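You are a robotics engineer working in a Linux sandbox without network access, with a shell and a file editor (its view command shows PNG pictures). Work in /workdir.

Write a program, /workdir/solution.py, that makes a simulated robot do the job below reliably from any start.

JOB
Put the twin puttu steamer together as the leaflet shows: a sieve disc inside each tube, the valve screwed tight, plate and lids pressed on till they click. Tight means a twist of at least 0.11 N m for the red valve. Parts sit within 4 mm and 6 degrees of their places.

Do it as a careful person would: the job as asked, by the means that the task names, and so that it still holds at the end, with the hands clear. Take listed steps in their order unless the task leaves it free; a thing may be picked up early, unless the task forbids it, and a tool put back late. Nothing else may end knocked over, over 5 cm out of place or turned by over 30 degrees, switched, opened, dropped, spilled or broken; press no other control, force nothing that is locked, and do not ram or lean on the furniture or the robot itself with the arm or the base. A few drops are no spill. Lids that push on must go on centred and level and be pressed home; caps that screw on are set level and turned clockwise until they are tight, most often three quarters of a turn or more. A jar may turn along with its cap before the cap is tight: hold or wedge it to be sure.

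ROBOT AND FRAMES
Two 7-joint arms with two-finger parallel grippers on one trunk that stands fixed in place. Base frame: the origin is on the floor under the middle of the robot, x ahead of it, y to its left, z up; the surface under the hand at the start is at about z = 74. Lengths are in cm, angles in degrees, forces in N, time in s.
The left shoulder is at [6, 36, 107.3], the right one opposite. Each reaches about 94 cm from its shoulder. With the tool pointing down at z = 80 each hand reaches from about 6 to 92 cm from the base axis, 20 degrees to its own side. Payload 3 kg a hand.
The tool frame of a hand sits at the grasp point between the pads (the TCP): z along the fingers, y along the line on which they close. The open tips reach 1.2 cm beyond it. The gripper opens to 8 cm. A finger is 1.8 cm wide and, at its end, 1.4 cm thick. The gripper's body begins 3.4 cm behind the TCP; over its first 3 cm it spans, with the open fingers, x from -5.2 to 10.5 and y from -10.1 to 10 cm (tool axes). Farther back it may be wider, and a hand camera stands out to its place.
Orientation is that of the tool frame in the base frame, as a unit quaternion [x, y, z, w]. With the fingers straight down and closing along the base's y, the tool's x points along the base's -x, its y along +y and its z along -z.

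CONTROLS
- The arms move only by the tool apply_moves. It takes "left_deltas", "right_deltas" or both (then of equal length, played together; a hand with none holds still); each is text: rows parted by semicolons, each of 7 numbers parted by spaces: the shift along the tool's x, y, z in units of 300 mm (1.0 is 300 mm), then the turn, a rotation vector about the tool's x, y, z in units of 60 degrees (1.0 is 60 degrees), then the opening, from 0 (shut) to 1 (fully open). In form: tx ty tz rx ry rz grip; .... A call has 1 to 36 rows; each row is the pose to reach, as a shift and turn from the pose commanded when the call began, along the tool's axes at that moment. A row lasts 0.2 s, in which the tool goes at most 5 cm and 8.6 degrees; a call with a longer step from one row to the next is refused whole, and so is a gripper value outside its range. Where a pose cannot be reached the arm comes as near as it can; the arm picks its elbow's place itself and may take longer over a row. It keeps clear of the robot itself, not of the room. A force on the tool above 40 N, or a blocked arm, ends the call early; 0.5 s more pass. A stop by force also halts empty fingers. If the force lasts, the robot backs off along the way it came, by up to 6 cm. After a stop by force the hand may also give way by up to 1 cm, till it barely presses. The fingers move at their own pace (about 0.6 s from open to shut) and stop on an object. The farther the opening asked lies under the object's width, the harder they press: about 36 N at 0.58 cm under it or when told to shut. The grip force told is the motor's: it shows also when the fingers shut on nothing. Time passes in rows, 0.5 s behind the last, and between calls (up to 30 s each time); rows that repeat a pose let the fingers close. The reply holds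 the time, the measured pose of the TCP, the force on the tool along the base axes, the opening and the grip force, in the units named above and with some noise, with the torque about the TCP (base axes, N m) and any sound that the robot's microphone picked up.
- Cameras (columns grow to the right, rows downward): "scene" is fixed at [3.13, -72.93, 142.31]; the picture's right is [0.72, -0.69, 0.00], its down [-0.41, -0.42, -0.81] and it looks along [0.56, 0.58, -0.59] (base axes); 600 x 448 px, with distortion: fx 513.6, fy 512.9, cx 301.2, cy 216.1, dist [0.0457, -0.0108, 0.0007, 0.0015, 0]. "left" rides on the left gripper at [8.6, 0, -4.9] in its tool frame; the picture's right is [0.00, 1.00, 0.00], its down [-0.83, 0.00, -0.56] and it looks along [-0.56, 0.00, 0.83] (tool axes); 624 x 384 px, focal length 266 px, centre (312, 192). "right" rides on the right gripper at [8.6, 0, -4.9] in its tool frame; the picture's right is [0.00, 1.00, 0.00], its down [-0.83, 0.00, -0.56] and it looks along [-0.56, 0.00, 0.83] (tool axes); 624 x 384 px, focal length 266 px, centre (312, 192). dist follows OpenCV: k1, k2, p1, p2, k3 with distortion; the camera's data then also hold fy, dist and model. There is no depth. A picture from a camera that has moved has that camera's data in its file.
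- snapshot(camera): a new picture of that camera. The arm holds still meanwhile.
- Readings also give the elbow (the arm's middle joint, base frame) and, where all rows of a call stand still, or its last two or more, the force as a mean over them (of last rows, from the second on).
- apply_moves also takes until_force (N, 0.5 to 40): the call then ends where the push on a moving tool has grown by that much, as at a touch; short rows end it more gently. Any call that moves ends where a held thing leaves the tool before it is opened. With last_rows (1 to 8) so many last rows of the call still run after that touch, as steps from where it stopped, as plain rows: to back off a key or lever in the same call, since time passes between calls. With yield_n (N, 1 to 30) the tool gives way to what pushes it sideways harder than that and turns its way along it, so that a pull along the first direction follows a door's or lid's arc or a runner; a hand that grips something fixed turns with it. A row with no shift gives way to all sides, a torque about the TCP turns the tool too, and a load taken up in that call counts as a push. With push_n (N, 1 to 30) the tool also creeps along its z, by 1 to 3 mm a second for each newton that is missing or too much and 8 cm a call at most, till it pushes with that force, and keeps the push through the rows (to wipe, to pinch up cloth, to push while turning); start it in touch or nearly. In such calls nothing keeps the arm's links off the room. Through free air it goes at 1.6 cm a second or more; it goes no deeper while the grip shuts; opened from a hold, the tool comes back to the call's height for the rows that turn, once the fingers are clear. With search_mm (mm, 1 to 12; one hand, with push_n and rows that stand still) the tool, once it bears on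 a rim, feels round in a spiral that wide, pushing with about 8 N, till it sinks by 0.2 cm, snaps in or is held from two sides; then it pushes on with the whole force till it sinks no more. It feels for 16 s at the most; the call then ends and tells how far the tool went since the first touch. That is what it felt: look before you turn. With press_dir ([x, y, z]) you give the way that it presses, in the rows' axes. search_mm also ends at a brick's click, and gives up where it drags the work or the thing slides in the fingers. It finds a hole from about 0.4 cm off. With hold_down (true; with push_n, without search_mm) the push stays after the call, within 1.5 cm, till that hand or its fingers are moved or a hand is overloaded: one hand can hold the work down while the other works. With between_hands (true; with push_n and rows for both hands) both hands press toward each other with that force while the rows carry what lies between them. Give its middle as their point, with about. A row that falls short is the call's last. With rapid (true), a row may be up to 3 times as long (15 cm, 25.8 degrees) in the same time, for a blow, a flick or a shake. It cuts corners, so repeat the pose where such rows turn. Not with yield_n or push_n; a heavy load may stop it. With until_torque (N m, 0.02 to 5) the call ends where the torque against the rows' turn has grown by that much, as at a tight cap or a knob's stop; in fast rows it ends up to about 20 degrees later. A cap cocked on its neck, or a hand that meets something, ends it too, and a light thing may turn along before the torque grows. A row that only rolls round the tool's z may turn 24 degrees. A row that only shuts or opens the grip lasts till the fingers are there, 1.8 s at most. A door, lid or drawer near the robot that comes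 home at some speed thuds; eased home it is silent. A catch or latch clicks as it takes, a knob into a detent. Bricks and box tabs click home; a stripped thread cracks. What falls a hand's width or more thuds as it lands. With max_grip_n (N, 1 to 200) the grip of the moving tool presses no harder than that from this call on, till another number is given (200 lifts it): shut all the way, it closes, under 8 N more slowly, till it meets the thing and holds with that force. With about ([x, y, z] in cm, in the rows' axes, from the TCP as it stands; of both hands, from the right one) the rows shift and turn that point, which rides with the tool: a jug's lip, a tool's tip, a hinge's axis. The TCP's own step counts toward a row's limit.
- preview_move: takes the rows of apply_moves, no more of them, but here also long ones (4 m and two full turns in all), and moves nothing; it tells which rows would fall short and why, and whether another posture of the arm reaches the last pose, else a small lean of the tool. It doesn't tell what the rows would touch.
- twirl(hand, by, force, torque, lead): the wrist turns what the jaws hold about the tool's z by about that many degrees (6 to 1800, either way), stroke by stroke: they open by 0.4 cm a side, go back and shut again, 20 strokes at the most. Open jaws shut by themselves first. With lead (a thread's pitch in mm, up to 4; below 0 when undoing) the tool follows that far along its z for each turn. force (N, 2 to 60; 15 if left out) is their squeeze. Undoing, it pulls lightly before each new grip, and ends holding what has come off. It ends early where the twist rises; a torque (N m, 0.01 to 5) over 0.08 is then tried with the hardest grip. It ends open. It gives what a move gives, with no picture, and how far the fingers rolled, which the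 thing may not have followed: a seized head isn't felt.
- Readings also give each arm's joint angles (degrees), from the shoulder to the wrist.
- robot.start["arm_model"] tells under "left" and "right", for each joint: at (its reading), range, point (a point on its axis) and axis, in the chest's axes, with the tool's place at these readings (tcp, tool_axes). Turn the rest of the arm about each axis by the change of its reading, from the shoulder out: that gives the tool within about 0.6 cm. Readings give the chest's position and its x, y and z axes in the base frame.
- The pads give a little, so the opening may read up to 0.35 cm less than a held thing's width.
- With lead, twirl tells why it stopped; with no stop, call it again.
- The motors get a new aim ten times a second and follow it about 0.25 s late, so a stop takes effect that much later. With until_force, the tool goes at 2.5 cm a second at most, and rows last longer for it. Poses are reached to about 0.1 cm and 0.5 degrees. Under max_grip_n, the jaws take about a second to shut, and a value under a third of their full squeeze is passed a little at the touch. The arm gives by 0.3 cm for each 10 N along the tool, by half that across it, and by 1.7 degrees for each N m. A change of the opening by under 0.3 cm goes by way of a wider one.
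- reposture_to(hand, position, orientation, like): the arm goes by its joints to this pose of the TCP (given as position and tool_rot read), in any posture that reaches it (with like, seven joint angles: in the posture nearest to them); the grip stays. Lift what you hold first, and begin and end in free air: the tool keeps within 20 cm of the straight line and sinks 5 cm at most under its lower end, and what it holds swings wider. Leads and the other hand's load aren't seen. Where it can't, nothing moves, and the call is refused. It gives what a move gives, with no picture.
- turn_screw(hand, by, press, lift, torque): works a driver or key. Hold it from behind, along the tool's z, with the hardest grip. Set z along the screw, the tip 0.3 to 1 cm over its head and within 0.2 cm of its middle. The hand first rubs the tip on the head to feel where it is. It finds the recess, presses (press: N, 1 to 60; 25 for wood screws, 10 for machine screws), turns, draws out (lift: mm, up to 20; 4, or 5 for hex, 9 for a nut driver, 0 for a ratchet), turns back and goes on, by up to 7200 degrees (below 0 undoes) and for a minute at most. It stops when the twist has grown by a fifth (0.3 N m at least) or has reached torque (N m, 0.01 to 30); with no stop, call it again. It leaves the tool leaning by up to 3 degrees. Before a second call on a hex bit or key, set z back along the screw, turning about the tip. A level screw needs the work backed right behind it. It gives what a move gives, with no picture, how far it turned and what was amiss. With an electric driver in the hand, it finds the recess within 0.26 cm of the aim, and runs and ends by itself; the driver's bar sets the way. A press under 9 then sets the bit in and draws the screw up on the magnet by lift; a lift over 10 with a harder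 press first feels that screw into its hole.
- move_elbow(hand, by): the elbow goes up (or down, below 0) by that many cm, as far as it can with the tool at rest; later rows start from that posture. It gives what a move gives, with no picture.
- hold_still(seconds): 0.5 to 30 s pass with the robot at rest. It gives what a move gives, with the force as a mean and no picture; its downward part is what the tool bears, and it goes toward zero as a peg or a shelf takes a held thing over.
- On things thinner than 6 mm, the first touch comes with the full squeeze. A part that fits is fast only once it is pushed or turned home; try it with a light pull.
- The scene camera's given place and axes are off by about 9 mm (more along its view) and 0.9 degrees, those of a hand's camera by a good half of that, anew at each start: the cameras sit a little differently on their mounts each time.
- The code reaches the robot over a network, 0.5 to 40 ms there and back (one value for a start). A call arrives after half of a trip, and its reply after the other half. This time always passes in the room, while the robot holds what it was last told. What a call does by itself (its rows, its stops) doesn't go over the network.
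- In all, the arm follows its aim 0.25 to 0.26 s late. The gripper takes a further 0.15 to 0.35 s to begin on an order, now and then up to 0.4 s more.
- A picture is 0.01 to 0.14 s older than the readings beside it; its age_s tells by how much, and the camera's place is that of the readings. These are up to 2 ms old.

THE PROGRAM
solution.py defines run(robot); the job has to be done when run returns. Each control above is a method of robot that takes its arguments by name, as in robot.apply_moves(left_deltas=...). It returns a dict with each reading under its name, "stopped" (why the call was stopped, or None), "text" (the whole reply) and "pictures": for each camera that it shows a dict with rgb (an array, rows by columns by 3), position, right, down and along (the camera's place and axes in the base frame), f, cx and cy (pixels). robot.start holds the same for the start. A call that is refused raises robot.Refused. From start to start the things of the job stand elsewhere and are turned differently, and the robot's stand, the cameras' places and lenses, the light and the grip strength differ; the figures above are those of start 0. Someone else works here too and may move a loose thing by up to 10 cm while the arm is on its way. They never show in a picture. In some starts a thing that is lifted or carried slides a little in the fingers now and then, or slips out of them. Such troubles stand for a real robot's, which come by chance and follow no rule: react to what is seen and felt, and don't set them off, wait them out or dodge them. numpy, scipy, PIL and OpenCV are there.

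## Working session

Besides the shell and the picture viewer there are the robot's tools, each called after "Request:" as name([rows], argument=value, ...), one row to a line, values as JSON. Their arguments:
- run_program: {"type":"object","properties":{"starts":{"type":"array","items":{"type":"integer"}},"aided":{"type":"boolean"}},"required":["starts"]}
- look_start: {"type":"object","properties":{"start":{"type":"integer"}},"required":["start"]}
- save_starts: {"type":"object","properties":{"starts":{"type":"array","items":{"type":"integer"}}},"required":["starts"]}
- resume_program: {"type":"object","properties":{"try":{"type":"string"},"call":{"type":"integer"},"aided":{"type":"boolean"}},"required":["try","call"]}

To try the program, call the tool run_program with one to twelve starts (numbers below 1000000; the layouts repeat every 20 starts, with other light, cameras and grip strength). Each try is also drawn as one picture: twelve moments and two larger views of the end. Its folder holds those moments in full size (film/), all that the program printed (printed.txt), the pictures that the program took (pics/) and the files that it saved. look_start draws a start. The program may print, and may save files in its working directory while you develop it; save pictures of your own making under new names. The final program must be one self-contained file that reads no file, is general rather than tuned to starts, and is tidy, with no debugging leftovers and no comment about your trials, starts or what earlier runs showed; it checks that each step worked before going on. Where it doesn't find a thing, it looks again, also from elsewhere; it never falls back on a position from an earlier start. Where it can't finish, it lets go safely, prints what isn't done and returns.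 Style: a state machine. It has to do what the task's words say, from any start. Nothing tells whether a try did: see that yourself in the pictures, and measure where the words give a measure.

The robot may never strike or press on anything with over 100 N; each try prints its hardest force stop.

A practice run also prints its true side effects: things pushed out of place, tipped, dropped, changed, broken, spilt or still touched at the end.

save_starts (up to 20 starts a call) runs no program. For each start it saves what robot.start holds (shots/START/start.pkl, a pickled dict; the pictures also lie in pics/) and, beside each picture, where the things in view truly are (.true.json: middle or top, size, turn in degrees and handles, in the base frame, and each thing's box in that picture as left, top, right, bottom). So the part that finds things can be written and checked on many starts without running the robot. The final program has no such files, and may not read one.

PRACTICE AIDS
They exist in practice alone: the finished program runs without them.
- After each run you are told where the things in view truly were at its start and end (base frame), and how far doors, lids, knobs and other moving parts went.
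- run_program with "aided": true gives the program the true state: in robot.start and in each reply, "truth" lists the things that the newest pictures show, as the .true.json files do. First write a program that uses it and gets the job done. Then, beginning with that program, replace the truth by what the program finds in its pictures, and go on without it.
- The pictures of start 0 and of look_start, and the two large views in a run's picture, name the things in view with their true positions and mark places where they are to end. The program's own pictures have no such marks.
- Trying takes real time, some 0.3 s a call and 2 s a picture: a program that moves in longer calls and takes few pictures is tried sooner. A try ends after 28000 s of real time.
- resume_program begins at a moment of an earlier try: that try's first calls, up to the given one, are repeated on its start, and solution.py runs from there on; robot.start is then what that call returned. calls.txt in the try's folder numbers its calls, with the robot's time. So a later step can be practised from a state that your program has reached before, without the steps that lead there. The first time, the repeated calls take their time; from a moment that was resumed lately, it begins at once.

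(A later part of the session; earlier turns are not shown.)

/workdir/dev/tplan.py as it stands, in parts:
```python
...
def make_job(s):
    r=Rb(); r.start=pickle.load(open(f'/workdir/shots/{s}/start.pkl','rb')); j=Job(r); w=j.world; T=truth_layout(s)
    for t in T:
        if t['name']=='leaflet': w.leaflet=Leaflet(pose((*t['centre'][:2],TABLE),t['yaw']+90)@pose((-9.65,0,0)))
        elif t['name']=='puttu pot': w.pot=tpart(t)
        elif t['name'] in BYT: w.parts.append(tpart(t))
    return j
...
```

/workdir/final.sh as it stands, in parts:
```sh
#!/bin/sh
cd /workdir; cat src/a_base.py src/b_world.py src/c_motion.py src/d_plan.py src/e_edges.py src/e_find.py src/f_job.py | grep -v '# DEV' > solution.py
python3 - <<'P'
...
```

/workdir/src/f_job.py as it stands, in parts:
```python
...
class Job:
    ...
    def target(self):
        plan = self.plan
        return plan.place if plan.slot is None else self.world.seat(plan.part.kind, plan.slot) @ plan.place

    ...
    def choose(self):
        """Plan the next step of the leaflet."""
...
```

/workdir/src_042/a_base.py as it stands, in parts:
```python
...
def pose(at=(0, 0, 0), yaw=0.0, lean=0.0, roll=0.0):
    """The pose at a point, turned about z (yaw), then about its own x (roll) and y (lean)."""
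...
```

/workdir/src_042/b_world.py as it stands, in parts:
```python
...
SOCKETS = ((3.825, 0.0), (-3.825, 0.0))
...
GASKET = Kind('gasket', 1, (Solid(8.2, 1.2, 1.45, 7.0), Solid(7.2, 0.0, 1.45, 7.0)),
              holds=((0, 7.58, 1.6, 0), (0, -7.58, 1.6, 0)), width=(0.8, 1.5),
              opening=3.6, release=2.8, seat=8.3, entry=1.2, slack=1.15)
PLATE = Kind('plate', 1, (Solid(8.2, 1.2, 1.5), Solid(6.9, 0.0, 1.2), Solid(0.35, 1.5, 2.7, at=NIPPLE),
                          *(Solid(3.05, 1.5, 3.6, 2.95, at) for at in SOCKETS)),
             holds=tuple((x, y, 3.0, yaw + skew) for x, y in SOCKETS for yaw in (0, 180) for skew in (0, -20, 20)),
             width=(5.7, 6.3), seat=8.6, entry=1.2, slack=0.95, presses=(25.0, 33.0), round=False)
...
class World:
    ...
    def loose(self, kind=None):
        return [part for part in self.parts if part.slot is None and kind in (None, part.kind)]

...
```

Request:
run_program(starts=[120,121,122,123,124,125,126,127])

```text
start 120: the program ran to its end; ended at 599 s after 297 calls; force stops 0; side effects: none; picture: runs/042_start120/film.png
truly, at the start (base frame, cm): puttu pot middle [57.9, -3.6, 78.7], turned 176.0 degrees; orange gasket middle [69.8, -27.9, 74.8], turned -90.0 degrees; sieve disc middle [71.7, 38.9, 75.8], turned -94.0 degrees; puttu tube middle [50.4, -22.9, 80.7], turned -106.0 degrees; sieve disc middle [57.6, 38.2, 75.8], turned 147.0 degrees; puttu tube middle [67.6, -48.1, 80.7], turned -107.0 degrees; socket plate middle [61.4, 20.7, 75.8], turned -63.0 degrees; red valve middle [39.7, 10.1, 75.3], turned 168.0 degrees; tube lid middle [49.6, -35.8, 75.5], turned 179.0 degrees; tube lid middle [52.7, -51.5, 75.5], turned 128.0 degrees; leaflet middle [87.0, -6.3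, 87.3], turned -90.0 degrees
truly, at the end (base frame, cm): puttu pot middle [58.1, -3.6, 78.7], turned 173.0 degrees; orange gasket middle [58.0, -3.8, 83.0], turned -95.0 degrees; puttu tube middle [54.3, -3.2, 90.9], turned -82.0 degrees; puttu tube middle [61.8, -4.0, 90.9], turned -86.0 degrees; socket plate middle [58.1, -3.6, 84.4], turned -7.0 degrees; red valve middle [57.4, -9.4, 85.5], turned 147.0 degrees; tube lid middle [54.3, -3.2, 98.3], turned -147.0 degrees; tube lid middle [61.8, -4.0, 98.3], turned 130.0 degrees
approach: the plate is no longer where it was
bring: the lid slipped out of the fingers
The steamer is put together.

start 121: the program ran to its end; ended at 515 s after 251 calls; force stops 0; side effects: none; picture: runs/042_start121/film.png
truly, at the start (base frame, cm): puttu pot middle [65.8, -4.5, 78.7], turned -175.0 degrees; orange gasket middle [58.3, -33.8, 74.7], turned 0.0 degrees; sieve disc middle [30.0, 14.0, 75.8], turned 142.0 degrees; puttu tube middle [55.2, -48.2, 80.7], turned 12.0 degrees; sieve disc middle [55.7, 24.5, 75.8], turned -150.0 degrees; puttu tube middle [43.1, -56.3, 80.7], turned 91.0 degrees; socket plate middle [38.6, -4.6, 75.8], turned 90.0 degrees; red valve middle [69.6, 8.9, 75.3], turned 6.0 degrees; tube lid middle [34.3, -26.4, 75.5], turned -142.0 degrees; tube lid middle [63.5, -54.4, 75.5], turned 79.0 degrees; leaflet middle [91.5, -11.3, 87.3], turned -90.0 degrees
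truly, at the end (base frame, cm): puttu pot middle [66.3, -4.6, 78.7], turned -179.0 degrees; orange gasket middle [66.3, -4.6, 83.0], turned 19.0 degrees; puttu tube middle [62.4, -4.7, 90.9], turned 59.0 degrees; puttu tube middle [70.0, -4.5, 90.9], turned 136.0 degrees; socket plate middle [66.3, -4.6, 84.4], turned 1.0 degrees; red valve middle [66.4, -10.4, 85.5], turned 36.0 degrees; tube lid middle [70.0, -4.5, 98.3], turned -8.0 degrees; tube lid middle [62.4, -4.7, 98.3], turned 125.0 degrees
The steamer is put together.

start 122: the program ran to its end; ended at 584 s after 278 calls; force stops 0; side effects: none; picture: runs/042_start122/film.png
truly, at the start (base frame, cm): puttu pot middle [43.1, -10.2, 78.7], turned 36.0 degrees; orange gasket middle [73.8, -25.2, 74.8], turned -90.0 degrees; sieve disc middle [76.5, -11.3, 75.8], turned 127.0 degrees; puttu tube middle [63.5, 3.7, 80.7], turned -98.0 degrees; sieve disc middle [62.1, 38.0, 75.8], turned -80.0 degrees; puttu tube middle [68.1, -46.0, 80.7], turned 38.0 degrees; socket plate middle [64.6, 20.4, 75.8], turned 88.0 degrees; red valve middle [82.2, 31.7, 75.3], turned 55.0 degrees; tube lid middle [42.4, -38.9, 75.5], turned -56.0 degrees; tube lid middle [53.1, -32.6, 75.5], turned -6.0 degrees; leaflet middle [91.2, -3.7, 87.3], turned -90.0 degrees
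truly, at the end (base frame, cm): puttu pot middle [43.5, -10.4, 78.7], turned 32.0 degrees; orange gasket middle [43.5, -10.4, 83.0], turned -57.0 degrees; puttu tube middle [40.2, -12.5, 90.9], turned -126.0 degrees; puttu tube middle [46.8, -8.5, 90.9], turned 85.0 degrees; socket plate middle [43.5, -10.4, 84.4], turned 31.0 degrees; red valve middle [46.6, -15.4, 85.5], turned -2.0 degrees; tube lid middle [40.2, -12.5, 98.3], turned -24.0 degrees; tube lid middle [46.8, -8.5, 98.3], turned 25.0 degrees
approach: the sieve is no longer where it was
The steamer is put together.

start 123: the program ran to its end; ended at 508 s after 249 calls; force stops 0; side effects: none; picture: runs/042_start123/film.png
truly, at the start (base frame, cm): puttu pot middle [69.5, 12.5, 78.7], turned 79.0 degrees; orange gasket middle [79.1, -14.1, 74.8], turned -89.0 degrees; sieve disc middle [51.2, 20.7, 75.8], turned 106.0 degrees; puttu tube middle [64.4, -17.4, 80.7], turned -47.0 degrees; sieve disc middle [83.5, 43.8, 75.8], turned -113.0 degrees; puttu tube middle [76.5, -28.0, 80.7], turned -107.0 degrees; socket plate middle [53.3, 38.6, 75.8], turned -170.0 degrees; red valve middle [68.4, 33.0, 75.3], turned -109.0 degrees; tube lid middle [51.2, -23.9, 75.5], turned -74.0 degrees; tube lid middle [52.0, -33.8, 75.5], turned 138.0 degrees
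truly, at the end (base frame, cm): puttu pot middle [69.4, 12.8, 78.7], turned 77.0 degrees; orange gasket middle [69.4, 12.8, 83.0], turned -11.0 degrees; puttu tube middle [68.5, 9.1, 90.9], turned -30.0 degrees; puttu tube middle [70.2, 16.5, 90.9], turned -76.0 degrees; socket plate middle [69.4, 12.8, 84.4], turned 77.0 degrees; red valve middle [75.0, 11.4, 85.5], turned -97.0 degrees; tube lid middle [68.5, 9.1, 98.3], turned -43.0 degrees; tube lid middle [70.2, 16.5, 98.3], turned -11.0 degrees
The steamer is put together.

start 124: the program ran to its end; ended at 548 s after 273 calls; force stops 0; side effects: none; picture: runs/042_start124/film.png
truly, at the start (base frame, cm): puttu pot middle [63.8, -0.3, 78.7], turned 178.0 degrees; orange gasket middle [73.4, -24.5, 74.8], turned -86.0 degrees; sieve disc middle [83.0, 25.1, 75.8], turned -160.0 degrees; puttu tube middle [40.9, -3.5, 80.7], turned -5.0 degrees; sieve disc middle [42.4, 5.8, 75.8], turned 69.0 degrees; puttu tube middle [58.4, -23.4, 80.7], turned -180.0 degrees; socket plate middle [60.6, 23.1, 75.8], turned 163.0 degrees; red valve middle [54.3, 38.7, 75.3], turned -62.0 degrees; tube lid middle [69.8, -40.2, 75.5], turned 132.0 degrees; tube lid middle [52.9, -39.0, 75.5], turned 160.0 degrees
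truly, at the end (base frame, cm): puttu pot middle [64.2, -0.4, 78.7], turned 175.0 degrees; orange gasket middle [64.2, -0.4, 83.0], turned -74.0 degrees; puttu tube middle [68.1, -0.7, 90.9], turned -24.0 degrees; puttu tube middle [60.3, -0.1, 90.9], turned 176.0 degrees; socket plate middle [64.2, -0.4, 84.4], turned -4.0 degrees; red valve middle [63.8, -6.2, 85.5], turned -101.0 degrees; tube lid middle [60.3, -0.1, 98.3], turned 153.0 degrees; tube lid middle [68.1, -0.7, 98.3], turned -174.0 degrees
bring: the lid slipped out of the fingers
The steamer is put together.

start 125: the program ran to its end; ended at 544 s after 263 calls; force stops 0; side effects: none; picture: runs/042_start125/film.png
truly, at the start (base frame, cm): puttu pot middle [61.8, -13.2, 78.7], turned 87.0 degrees; orange gasket middle [82.7, -26.2, 74.8], turned -89.0 degrees; sieve disc middle [77.0, -10.0, 75.8], turned 13.0 degrees; puttu tube middle [51.7, -46.2, 80.7], turned -33.0 degrees; sieve disc middle [82.9, 13.5, 75.8], turned 163.0 degrees; puttu tube middle [86.1, -46.3, 80.7], turned -93.0 degrees; socket plate middle [49.4, 10.9, 75.8], turned -87.0 degrees; red valve middle [76.6, 21.7, 75.3], turned 38.0 degrees; tube lid middle [42.3, -27.2, 75.5], turned 1.0 degrees; tube lid middle [68.8, -31.1, 75.5], turned -4.0 degrees
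truly, at the end (base frame, cm): puttu pot middle [61.8, -13.3, 78.7], turned 85.0 degrees; orange gasket middle [61.8, -13.3, 83.0], turned -51.0 degrees; puttu tube middle [61.4, -17.0, 90.9], turned 6.0 degrees; puttu tube middle [62.3, -9.6, 90.9], turned -24.0 degrees; socket plate middle [61.8, -13.3, 84.4], turned -96.0 degrees; red valve middle [56.1, -12.7, 85.5], turned 2.0 degrees; tube lid middle [62.3, -9.6, 98.3], turned 10.0 degrees; tube lid middle [61.4, -17.0, 98.3], turned 4.0 degrees
approach: the tube is no longer where it was
The steamer is put together.

start 126: the program ran to its end; ended at 507 s after 249 calls; force stops 0; side effects: none; picture: runs/042_start126/film.png
truly, at the start (base frame, cm): puttu pot middle [69.2, -7.4, 78.7], turned -98.0 degrees; orange gasket middle [77.4, -33.4, 74.8], turned -88.0 degrees; sieve disc middle [65.8, 23.0, 75.8], turned -34.0 degrees; puttu tube middle [53.0, -17.9, 80.7], turned -154.0 degrees; sieve disc middle [74.0, 11.0, 75.8], turned -91.0 degrees; puttu tube middle [77.2, -49.1, 80.7], turned -89.0 degrees; socket plate middle [45.9, 4.9, 75.8], turned -119.0 degrees; red valve middle [64.6, 10.6, 75.3], turned 46.0 degrees; tube lid middle [35.8, -37.7, 75.5], turned 74.0 degrees; tube lid middle [60.8, -28.2, 75.5], turned 78.0 degrees
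truly, at the end (base frame, cm): puttu pot middle [68.9, -7.7, 78.7], turned -100.0 degrees; orange gasket middle [68.9, -7.8, 83.0], turned -8.0 degrees; puttu tube middle [68.4, -11.6, 90.9], turned -149.0 degrees; puttu tube middle [69.6, -4.1, 90.9], turned -8.0 degrees; socket plate middle [68.9, -7.7, 84.4], turned -100.0 degrees; red valve middle [63.2, -6.8, 85.5], turned 71.0 degrees; tube lid middle [69.6, -4.1, 98.3], turned -161.0 degrees; tube lid middle [68.4, -11.6, 98.3], turned 84.0 degrees
The steamer is put together.

start 127: the program ran to its end; ended at 544 s after 270 calls; force stops 0; side effects: none; picture: runs/042_start127/film.png
truly, at the start (base frame, cm): puttu pot middle [53.6, 2.6, 78.7], turned -17.0 degrees; orange gasket middle [73.6, -21.4, 74.8], turned -87.0 degrees; sieve disc middle [72.4, 1.9, 75.8], turned -138.0 degrees; puttu tube middle [71.7, -35.1, 80.7], turned -72.0 degrees; sieve disc middle [71.1, 30.0, 75.8], turned -27.0 degrees; puttu tube middle [57.8, -31.3, 80.7], turned 107.0 degrees; socket plate middle [85.8, 37.1, 75.8], turned -16.0 degrees; red valve middle [47.5, 18.6, 75.3], turned -105.0 degrees; tube lid middle [47.2, -37.7, 75.5], turned 113.0 degrees; tube lid middle [50.8, -16.6, 75.5], turned 11.0 degrees
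truly, at the end (base frame, cm): puttu pot middle [53.6, 2.6, 78.7], turned -17.0 degrees; orange gasket middle [53.6, 2.7, 83.0], turned -44.0 degrees; puttu tube middle [50.0, 3.8, 90.9], turned -34.0 degrees; puttu tube middle [57.2, 1.6, 90.9], turned 90.0 degrees; socket plate middle [53.6, 2.6, 84.4], turned 163.0 degrees; red valve middle [55.3, 8.2, 85.5], turned -76.0 degrees; tube lid middle [50.0, 3.8, 98.3], turned 156.0 degrees; tube lid middle [57.2, 1.6, 98.3], turned -6.0 degrees
approach: the plate is no longer where it was
The steamer is put together.
```

Request:
run_program(starts=[128,129,130,131,132,133,134,135])

```text
start 128: the program ran to its end; ended at 562 s after 273 calls; force stops 0; side effects: none; picture: runs/043_start128/film.png
truly, at the start (base frame, cm): puttu pot middle [60.8, -6.7, 78.7], turned -16.0 degrees; orange gasket middle [80.0, -28.7, 74.8], turned -89.0 degrees; sieve disc middle [79.7, 25.6, 75.8], turned 63.0 degrees; puttu tube middle [65.2, -27.1, 80.7], turned -132.0 degrees; sieve disc middle [76.9, 15.2, 75.8], turned -64.0 degrees; puttu tube middle [46.4, -27.1, 80.7], turned -12.0 degrees; socket plate middle [62.0, 15.0, 75.8], turned -90.0 degrees; red valve middle [49.8, 27.3, 75.3], turned 146.0 degrees; tube lid middle [62.6, -59.8, 75.5], turned 158.0 degrees; tube lid middle [71.6, -44.0, 75.5], turned -65.0 degrees
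truly, at the end (base frame, cm): puttu pot middle [61.2, -7.3, 78.7], turned -20.0 degrees; orange gasket middle [61.2, -7.3, 83.0], turned -50.0 degrees; puttu tube middle [57.7, -6.0, 90.9], turned -168.0 degrees; puttu tube middle [64.7, -8.7, 90.9], turned -3.0 degrees; socket plate middle [61.2, -7.3, 84.4], turned -21.0 degrees; red valve middle [59.1, -12.7, 85.5], turned 108.0 degrees; tube lid middle [57.7, -6.0, 98.3], turned -149.0 degrees; tube lid middle [64.7, -8.7, 98.3], turned -41.0 degrees
approach: the plate is no longer where it was
The steamer is put together.

start 129: the program ran to its end; ended at 615 s after 302 calls; force stops 0; side effects: none; picture: runs/043_start129/film.png
truly, at the start (base frame, cm): puttu pot middle [60.6, -3.9, 78.7], turned 178.0 degrees; orange gasket middle [73.0, -34.7, 74.8], turned -83.0 degrees; sieve disc middle [73.5, 38.8, 75.8], turned 158.0 degrees; puttu tube middle [40.2, -4.2, 80.7], turned 129.0 degrees; sieve disc middle [82.0, 17.5, 75.8], turned 6.0 degrees; puttu tube middle [46.5, -21.0, 80.7], turned -134.0 degrees; socket plate middle [50.4, 18.2, 75.8], turned -109.0 degrees; red valve middle [50.7, 35.8, 75.3], turned 98.0 degrees; tube lid middle [51.0, -48.2, 75.5], turned -171.0 degrees; tube lid middle [35.2, -26.2, 75.5], turned 103.0 degrees; leaflet middle [87.6, -11.2, 87.3], turned -83.0 degrees
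truly, at the end (base frame, cm): puttu pot middle [60.8, -4.2, 78.7], turned 175.0 degrees; orange gasket middle [60.8, -4.3, 83.0], turned -57.0 degrees; puttu tube middle [64.5, -4.6, 90.9], turned 140.0 degrees; puttu tube middle [57.0, -4.0, 90.9], turned -155.0 degrees; socket plate middle [60.8, -4.2, 84.4], turned -5.0 degrees; red valve middle [60.3, -10.0, 85.5], turned 48.0 degrees; tube lid middle [64.5, -4.6, 98.3], turned -131.0 degrees; tube lid middle [57.0, -4.0, 98.3], turned 113.0 degrees
bring: the sieve slipped out of the fingers
The steamer is put together.

start 130: the program ran to its end; ended at 532 s after 263 calls; force stops 0; side effects: none; picture: runs/043_start130/film.png
truly, at the start (base frame, cm): puttu pot middle [59.8, 0.2, 78.7], turned -90.0 degrees; orange gasket middle [74.5, -25.2, 74.8], turned -91.0 degrees; sieve disc middle [74.5, 8.7, 75.8], turned -107.0 degrees; puttu tube middle [55.9, -18.7, 80.7], turned 114.0 degrees; sieve disc middle [84.2, 23.1, 75.8], turned -20.0 degrees; puttu tube middle [34.7, -12.7, 80.7], turned -173.0 degrees; socket plate middle [53.3, 27.5, 75.8], turned -5.0 degrees; red valve middle [35.3, 37.3, 75.3], turned 86.0 degrees; tube lid middle [37.4, -28.7, 75.5], turned -23.0 degrees; tube lid middle [49.4, -32.9, 75.5], turned 168.0 degrees; leaflet middle [92.2, -4.0, 87.3], turned -91.0 degrees
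truly, at the end (base frame, cm): puttu pot middle [59.7, 0.0, 78.7], turned -91.0 degrees; orange gasket middle [59.8, 0.0, 83.0], turned -79.0 degrees; puttu tube middle [59.8, -3.7, 90.9], turned 173.0 degrees; puttu tube middle [59.8, 3.8, 90.9], turned -144.0 degrees; socket plate middle [59.7, 0.0, 84.4], turned -90.0 degrees; red valve middle [53.9, 0.1, 85.5], turned 41.0 degrees; tube lid middle [59.8, 3.8, 98.3], turned 21.0 degrees; tube lid middle [59.8, -3.7, 98.3], turned -162.0 degrees
approach: the sieve is no longer where it was
The steamer is put together.

start 131: the program ran to its end; ended at 524 s after 248 calls; force stops 0; side effects: none; picture: runs/043_start131/film.png
truly, at the start (base frame, cm): puttu pot middle [55.7, 7.7, 78.7], turned -175.0 degrees; orange gasket middle [75.1, -23.9, 74.7], turned 6.0 degrees; sieve disc middle [82.9, 21.6, 75.8], turned -94.0 degrees; puttu tube middle [63.9, -7.9, 80.7], turned -94.0 degrees; sieve disc middle [81.2, 3.3, 75.8], turned -9.0 degrees; puttu tube middle [53.2, -21.4, 80.7], turned -30.0 degrees; socket plate middle [67.8, 45.2, 75.8], turned 44.0 degrees; red valve middle [72.2, 23.5, 75.3], turned -60.0 degrees; tube lid middle [60.0, -43.2, 75.5], turned -78.0 degrees; tube lid middle [77.6, -42.4, 75.5], turned -22.0 degrees
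truly, at the end (base frame, cm): puttu pot middle [56.3, 7.4, 78.7], turned -178.0 degrees; orange gasket middle [56.3, 7.4, 83.0], turned 8.0 degrees; puttu tube middle [60.1, 7.6, 90.9], turned -61.0 degrees; puttu tube middle [52.5, 7.4, 90.9], turned 2.0 degrees; socket plate middle [56.3, 7.4, 84.4], turned 2.0 degrees; red valve middle [56.5, 1.6, 85.5], turned -105.0 degrees; tube lid middle [52.5, 7.4, 98.3], turned -16.0 degrees; tube lid middle [60.1, 7.6, 98.3], turned 11.0 degrees
The steamer is put together.

start 132: the program ran to its end; ended at 501 s after 242 calls; force stops 0; side effects: none; picture: runs/043_start132/film.png
truly, at the start (base frame, cm): puttu pot middle [69.6, -3.6, 78.7], turned 92.0 degrees; orange gasket middle [79.1, -35.5, 74.8], turned -84.0 degrees; sieve disc middle [44.3, 8.9, 75.8], turned -116.0 degrees; puttu tube middle [53.2, -8.1, 80.7], turned -106.0 degrees; sieve disc middle [81.0, 22.9, 75.8], turned -125.0 degrees; puttu tube middle [42.5, -23.6, 80.7], turned -4.0 degrees; socket plate middle [64.5, 19.4, 75.8], turned -87.0 degrees; red valve middle [63.7, 32.3, 75.3], turned 134.0 degrees; tube lid middle [47.7, -37.7, 75.5], turned -106.0 degrees; tube lid middle [63.6, -30.7, 75.5], turned -165.0 degrees; leaflet middle [94.0, -12.2, 87.3], turned -84.0 degrees
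truly, at the end (base frame, cm): puttu pot middle [69.6, -3.8, 78.7], turned 90.0 degrees; orange gasket middle [69.6, -3.8, 83.0], turned -67.0 degrees; puttu tube middle [69.7, -7.6, 90.9], turned -107.0 degrees; puttu tube middle [69.6, -0.1, 90.9], turned 72.0 degrees; socket plate middle [69.6, -3.8, 84.4], turned -90.0 degrees; red valve middle [63.8, -3.8, 85.5], turned 103.0 degrees; tube lid middle [69.7, -7.6, 98.3], turned -77.0 degrees; tube lid middle [69.6, -0.1, 98.3], turned -120.0 degrees
The steamer is put together.

start 133: the program ran to its end; ended at 669 s after 324 calls; force stops 0; side effects: none; picture: runs/043_start133/film.png
truly, at the start (base frame, cm): puttu pot middle [64.8, -1.8, 78.7], turned -94.0 degrees; orange gasket middle [66.8, -33.0, 74.7], turned 75.0 degrees; sieve disc middle [49.8, 18.9, 75.8], turned -176.0 degrees; puttu tube middle [43.4, -2.2, 80.7], turned -89.0 degrees; sieve disc middle [67.8, 17.9, 75.8], turned 111.0 degrees; puttu tube middle [63.2, -57.4, 80.7], turned -150.0 degrees; socket plate middle [53.9, 34.7, 75.8], turned -47.0 degrees; red valve middle [43.5, 4.6, 75.3], turned 51.0 degrees; tube lid middle [41.2, -42.2, 75.5], turned 64.0 degrees; tube lid middle [42.8, -24.5, 75.5], turned -114.0 degrees; leaflet middle [88.4, 0.1, 87.3], turned -92.0 degrees
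truly, at the end (base frame, cm): puttu pot middle [64.9, -2.0, 78.7], turned -95.0 degrees; orange gasket middle [65.0, -2.0, 83.0], turned 98.0 degrees; puttu tube middle [64.5, -5.9, 90.9], turned -111.0 degrees; puttu tube middle [65.3, 1.7, 90.9], turned -18.0 degrees; socket plate middle [64.9, -2.0, 84.4], turned -96.0 degrees; red valve middle [59.1, -1.4, 85.5], turned 79.0 degrees; tube lid middle [65.3, 1.7, 98.3], turned 118.0 degrees; tube lid middle [64.5, -5.9, 98.3], turned -108.0 degrees
approach: the gasket is no longer where it was
bring: the sieve slipped out of the fingers
bring: the tube slipped out of the fingers
The steamer is put together.

start 134: the program ran to its end; ended at 574 s after 272 calls; force stops 0; side effects: none; picture: runs/043_start134/film.png
truly, at the start (base frame, cm): puttu pot middle [53.4, 10.4, 78.7], turned 167.0 degrees; orange gasket middle [70.3, -22.7, 74.8], turned -95.0 degrees; sieve disc middle [58.5, 34.4, 75.8], turned -58.0 degrees; puttu tube middle [52.8, -12.3, 80.7], turned -103.0 degrees; sieve disc middle [68.5, -7.5, 75.8], turned -122.0 degrees; puttu tube middle [76.4, -49.6, 80.7], turned -38.0 degrees; socket plate middle [45.1, 34.3, 75.8], turned 93.0 degrees; red valve middle [68.8, 28.6, 75.3], turned 168.0 degrees; tube lid middle [46.6, -48.3, 75.5], turned -155.0 degrees; tube lid middle [62.1, -40.3, 75.5], turned 88.0 degrees; leaflet middle [89.4, -2.7, 87.3], turned -95.0 degrees
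truly, at the end (base frame, cm): puttu pot middle [53.0, 10.8, 78.7], turned 163.0 degrees; orange gasket middle [53.0, 10.8, 83.0], turned -71.0 degrees; puttu tube middle [56.7, 9.6, 90.9], turned -90.0 degrees; puttu tube middle [49.4, 11.9, 90.9], turned -25.0 degrees; socket plate middle [53.0, 10.8, 84.4], turned 163.0 degrees; red valve middle [54.7, 16.3, 85.5], turned 135.0 degrees; tube lid middle [56.7, 9.6, 98.3], turned -97.0 degrees; tube lid middle [49.4, 11.9, 98.3], turned 112.0 degrees
approach: the sieve is no longer where it was
The steamer is put together.

start 135: the program ran to its end; ended at 876 s after 412 calls; force stops 0; side effects: none; picture: runs/043_start135/film.png
truly, at the start (base frame, cm): puttu pot middle [60.0, 0.0, 78.7], turned -90.0 degrees; orange gasket middle [72.4, -31.3, 74.8], turned -81.0 degrees; sieve disc middle [78.0, 33.4, 75.8], turned 37.0 degrees; puttu tube middle [39.5, 4.5, 80.7], turned 164.0 degrees; sieve disc middle [55.1, 39.4, 75.8], turned 140.0 degrees; puttu tube middle [38.7, -11.8, 80.7], turned -123.0 degrees; socket plate middle [49.4, 22.4, 75.8], turned -88.0 degrees; red valve middle [68.5, 19.7, 75.3], turned -87.0 degrees; tube lid middle [55.5, -22.8, 75.5], turned 10.0 degrees; tube lid middle [53.8, -40.7, 75.5], turned -51.0 degrees; leaflet middle [86.4, -7.4, 87.3], turned -81.0 degrees
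truly, at the end (base frame, cm): puttu pot middle [60.2, -0.4, 78.7], turned -92.0 degrees; orange gasket middle [60.2, -0.5, 83.0], turned -53.0 degrees; puttu tube middle [60.3, 3.4, 90.9], turned 177.0 degrees; puttu tube middle [60.0, -4.1, 90.9], turned -65.0 degrees; socket plate middle [60.2, -0.4, 84.4], turned -92.0 degrees; red valve middle [54.4, -0.2, 85.5], turned -29.0 degrees; tube lid middle [60.3, 3.4, 98.3], turned 23.0 degrees; tube lid middle [60.0, -4.1, 98.3], turned -22.0 degrees
bring: the plate has swung in the fingers
bring: the plate slipped out of the fingers
bring: the plate has swung in the fingers
bring: the plate has swung in the fingers
bring: the plate has swung in the fingers
The steamer is put together.
```

```bash
cd /workdir && grep -h -A4 "^PLATE = " src_aided/*.py src_018/*.py | grep -i hold | cut -c1-200; ls runs | sed 's/_.*//' | uniq | head -12 | tr '\n' ' '; for r in runs/00[1-9]_*; do grep -l -i "plate" $r/solution.py >/dev/null && echo $r $(grep -i -E "plate.*(grip|hold|grasp)|(grip|hold|grasp).*plate" $r/solution.py | head -2 | cut -c1-160); done | awk '!s[substr($1,1,8)]++'; python3 - <<'E'
import pickle,glob,re
for p in sorted(glob.glob('runs/0[234]*_start*/out.txt')):
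    t=open(p).read(); n=len(re.findall('plate has swung',t)); m=len(re.findall('plate slipped',t))
    try: L=pickle.load(open(p[:-7]+'log.pkl','rb'))
    except Exception: continue
    G=[]
    for i,e in enumerate(L[:-1]):
        if e['state']=='grasp' and e['name']=='apply_moves' and L[i+1]['name']=='snapshot' and (L[i+1].get('plan') or [0])[0]=='plate':
            G.append(e['r'][('left' if 'left_deltas' in e['kw'] else 'right')+'_gripper_force'])
    T=[int(x) for x in re.findall(r'true held socket plate \[.*\] (\d+)',t)]
    if T and (max(T)>4 or min(G)<22): print(p[5:-8],G,T[:8],n,m)
E
```

```text
             holds=tuple((x, y, 3.0, yaw + skew) for x, y in SOCKETS for yaw in (0, 180) for skew in (0, -20, 20)),
             holds=tuple((x, y, 3.0, yaw + skew) for x, y in SOCKETS for yaw in (0, 180) for skew in (0, -20, 20)),
002 003 004 005 006 007 008 009 010 011 012 013 runs/003_start0
runs/004_start0
runs/005_start0 L.setgrip(1); L.move(L.p + [0, 0, 10]); s.show(L, 'socket plate'); s.show(L, 'puttu pot'); s.show(L, 'orange gasket')
runs/007_start0
runs/009_start0
026_start77 [21.3, 20.6] [44, 13, 0, 0] 0 0
029_start87 [22.0, 21.9] [0, 0, 0] 0 0
029_start89 [24.0, 24.4] [25, 0, 0] 0 0
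029_start90 [19.5] [0] 0 0
029_start91 [19.2] [0] 0 0
030_start217 [27.3] [10, 1] 0 0
030_start219 [21.5] [1, 0] 0 0
031_start211 [27.5] [15, 9] 0 0
038_start224 [19.6] [0, 0] 0 0
040_start235 [28.8] [6, 1] 0 0
```

```bash
cd /workdir && python3 - <<'E'
import glob,json
from PIL import Image
F=sorted(glob.glob('runs/043_start135/pics/*.png'))
print([f.split('/')[-1][:-4] for f in F[21:32]])
m=Image.new('RGB',(1248,768))
for k,i in enumerate((23,24,25,26)): m.paste(Image.open(F[i]),(624*(k%2),384*(k//2)))
m.save('view/m.png')
E
```

```text
['054_right', '060_right', '064_left', '067_left', '071_left', '074_left', '077_left', '086_left', '088_left', '090_left', '093_right']
```

View /workdir/view/m.png

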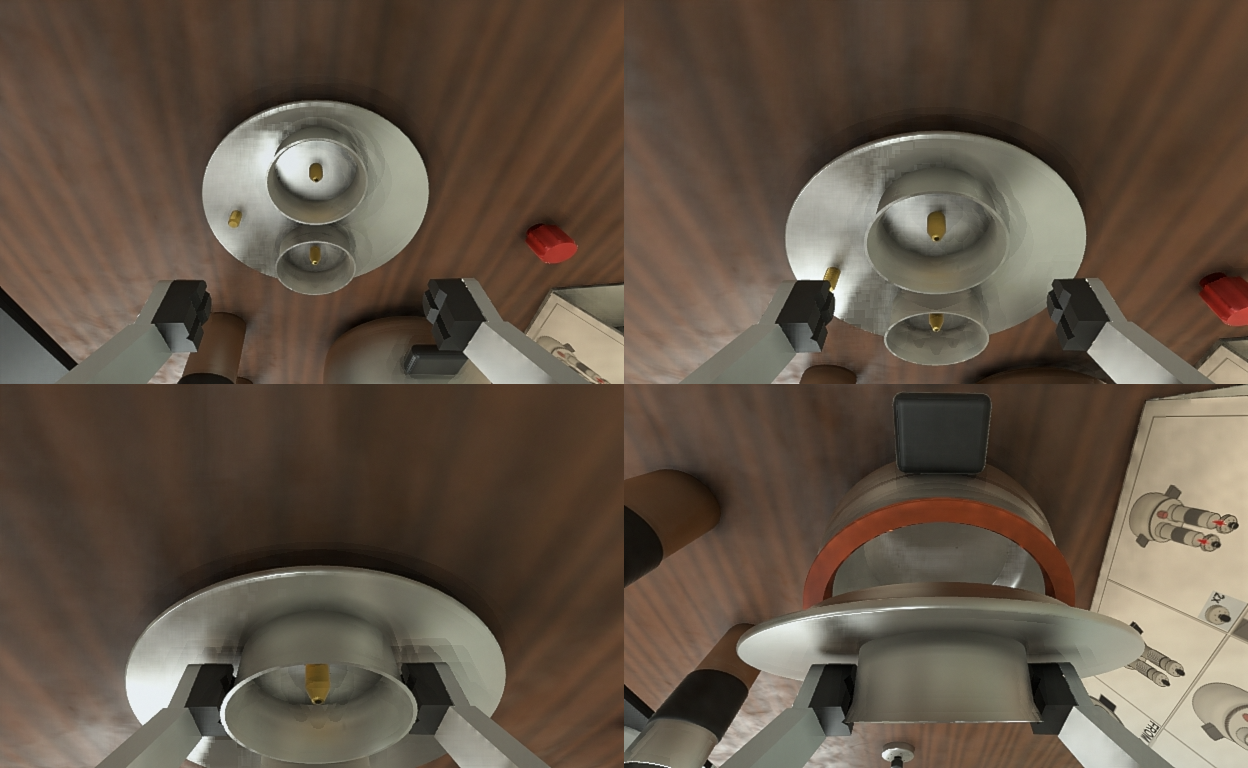

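```bash
cd /workdir && cat > dev/t52.py <<'E'
import sys
argv=sys.argv; sys.argv=argv[:1]
exec(open('/workdir/dev/tplan.py').read())
rng=np.random.default_rng(0); out=[]
for rep in range(int(argv[1])):
  row=[]
  for s in range(20):
    j=make_job(s); w=j.world
    g=w.loose(GASKET)[0]; g.pose=w.seat(GASKET,0); g.slot=0
    p=w.loose(PLATE)[0]
    if rep:
        p.pose=p.pose@pose(yaw=rng.uniform(0,360)); w.pot.pose=w.pot.pose@pose(yaw=rng.uniform(0,360))
    n=0
    try:
        while 1:
            j.choose(); q=j.plan
            if q.slot is not None or n>3: break
            n+=1; q.part.pose=j.target()
        row.append('%s%.0f'%('A'*n,q.cost))
    except Mishap: row.append('FAIL')
  print(' '.join('%4s'%r for r in row),flush=True)
E
echo old; python3 dev/t52.py 3; python3 - <<'E'
def sub(p,a,b):
    s=open(p).read(); assert s.count(a)==1,(p,a,s.count(a)); open(p,'w').write(s.replace(a,b))
sub('src/b_world.py',"""             holds=tuple((x, y, 3.0, yaw + skew) for x, y in SOCKETS for yaw in (0, 180) for skew in (0, -20, 20)),
             width=(5.7, 6.3), seat=8.6,""","""             holds=((0, 0, 3.0, 90), (0, 0, 3.0, -90)), width=(2.1, 3.1), opening=3.3, release=3.3,
             seat=8.6,""")
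E
echo new; python3 dev/t52.py 3
```

```text
old
   5    4    9    5    9    6    6    8    6   13    5    7    6    6    7    7    6    9    8    7
   7    5    8    7    6    6    6    9    6    6    6    7   17    8    7   15    7    8    8    8
   8    6    8    7    7    5    6   10    8   14    5    7    5   10    7   13    7    8    7    7
new
   9    7   10    9   12    8    9   14   10   16    9   10   13    8   10    9    8    9   10    9
   8    7   10   10    9    8    9   13   10    9   10    9   19    9    9   17    9   10    9   12
   9    8   14    8    8   10    9   10 FAIL   16    9    9    8   11   14   15   11   10   10   12
```

```bash
cd /workdir && ls && cmp solution.py sol_042.py && echo same; diff -r src src_042; wc -l solution.py; ls runs | tail -5
```

```text
dev
dev.sh
final.sh
mk.sh
pics
runs
shots
sol_032.py
sol_039.py
sol_042.py
solution.py
src
src_018
src_025
src_027
src_032
src_039
src_042
src_aided
start0
view
same
diff -r src/b_world.py src_042/b_world.py
49,50c49,50
<              holds=((0, 0, 3.0, 90), (0, 0, 3.0, -90)), width=(2.1, 3.1), opening=3.3, release=3.3,
<              seat=8.6, entry=1.2, slack=0.95, presses=(25.0, 33.0), round=False)
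---
>              holds=tuple((x, y, 3.0, yaw + skew) for x, y in SOCKETS for yaw in (0, 180) for skew in (0, -20, 20)),
>              width=(5.7, 6.3), seat=8.6, entry=1.2, slack=0.95, presses=(25.0, 33.0), round=False)
1828 solution.py
043_start131
043_start132
043_start133
043_start134
043_start135
```

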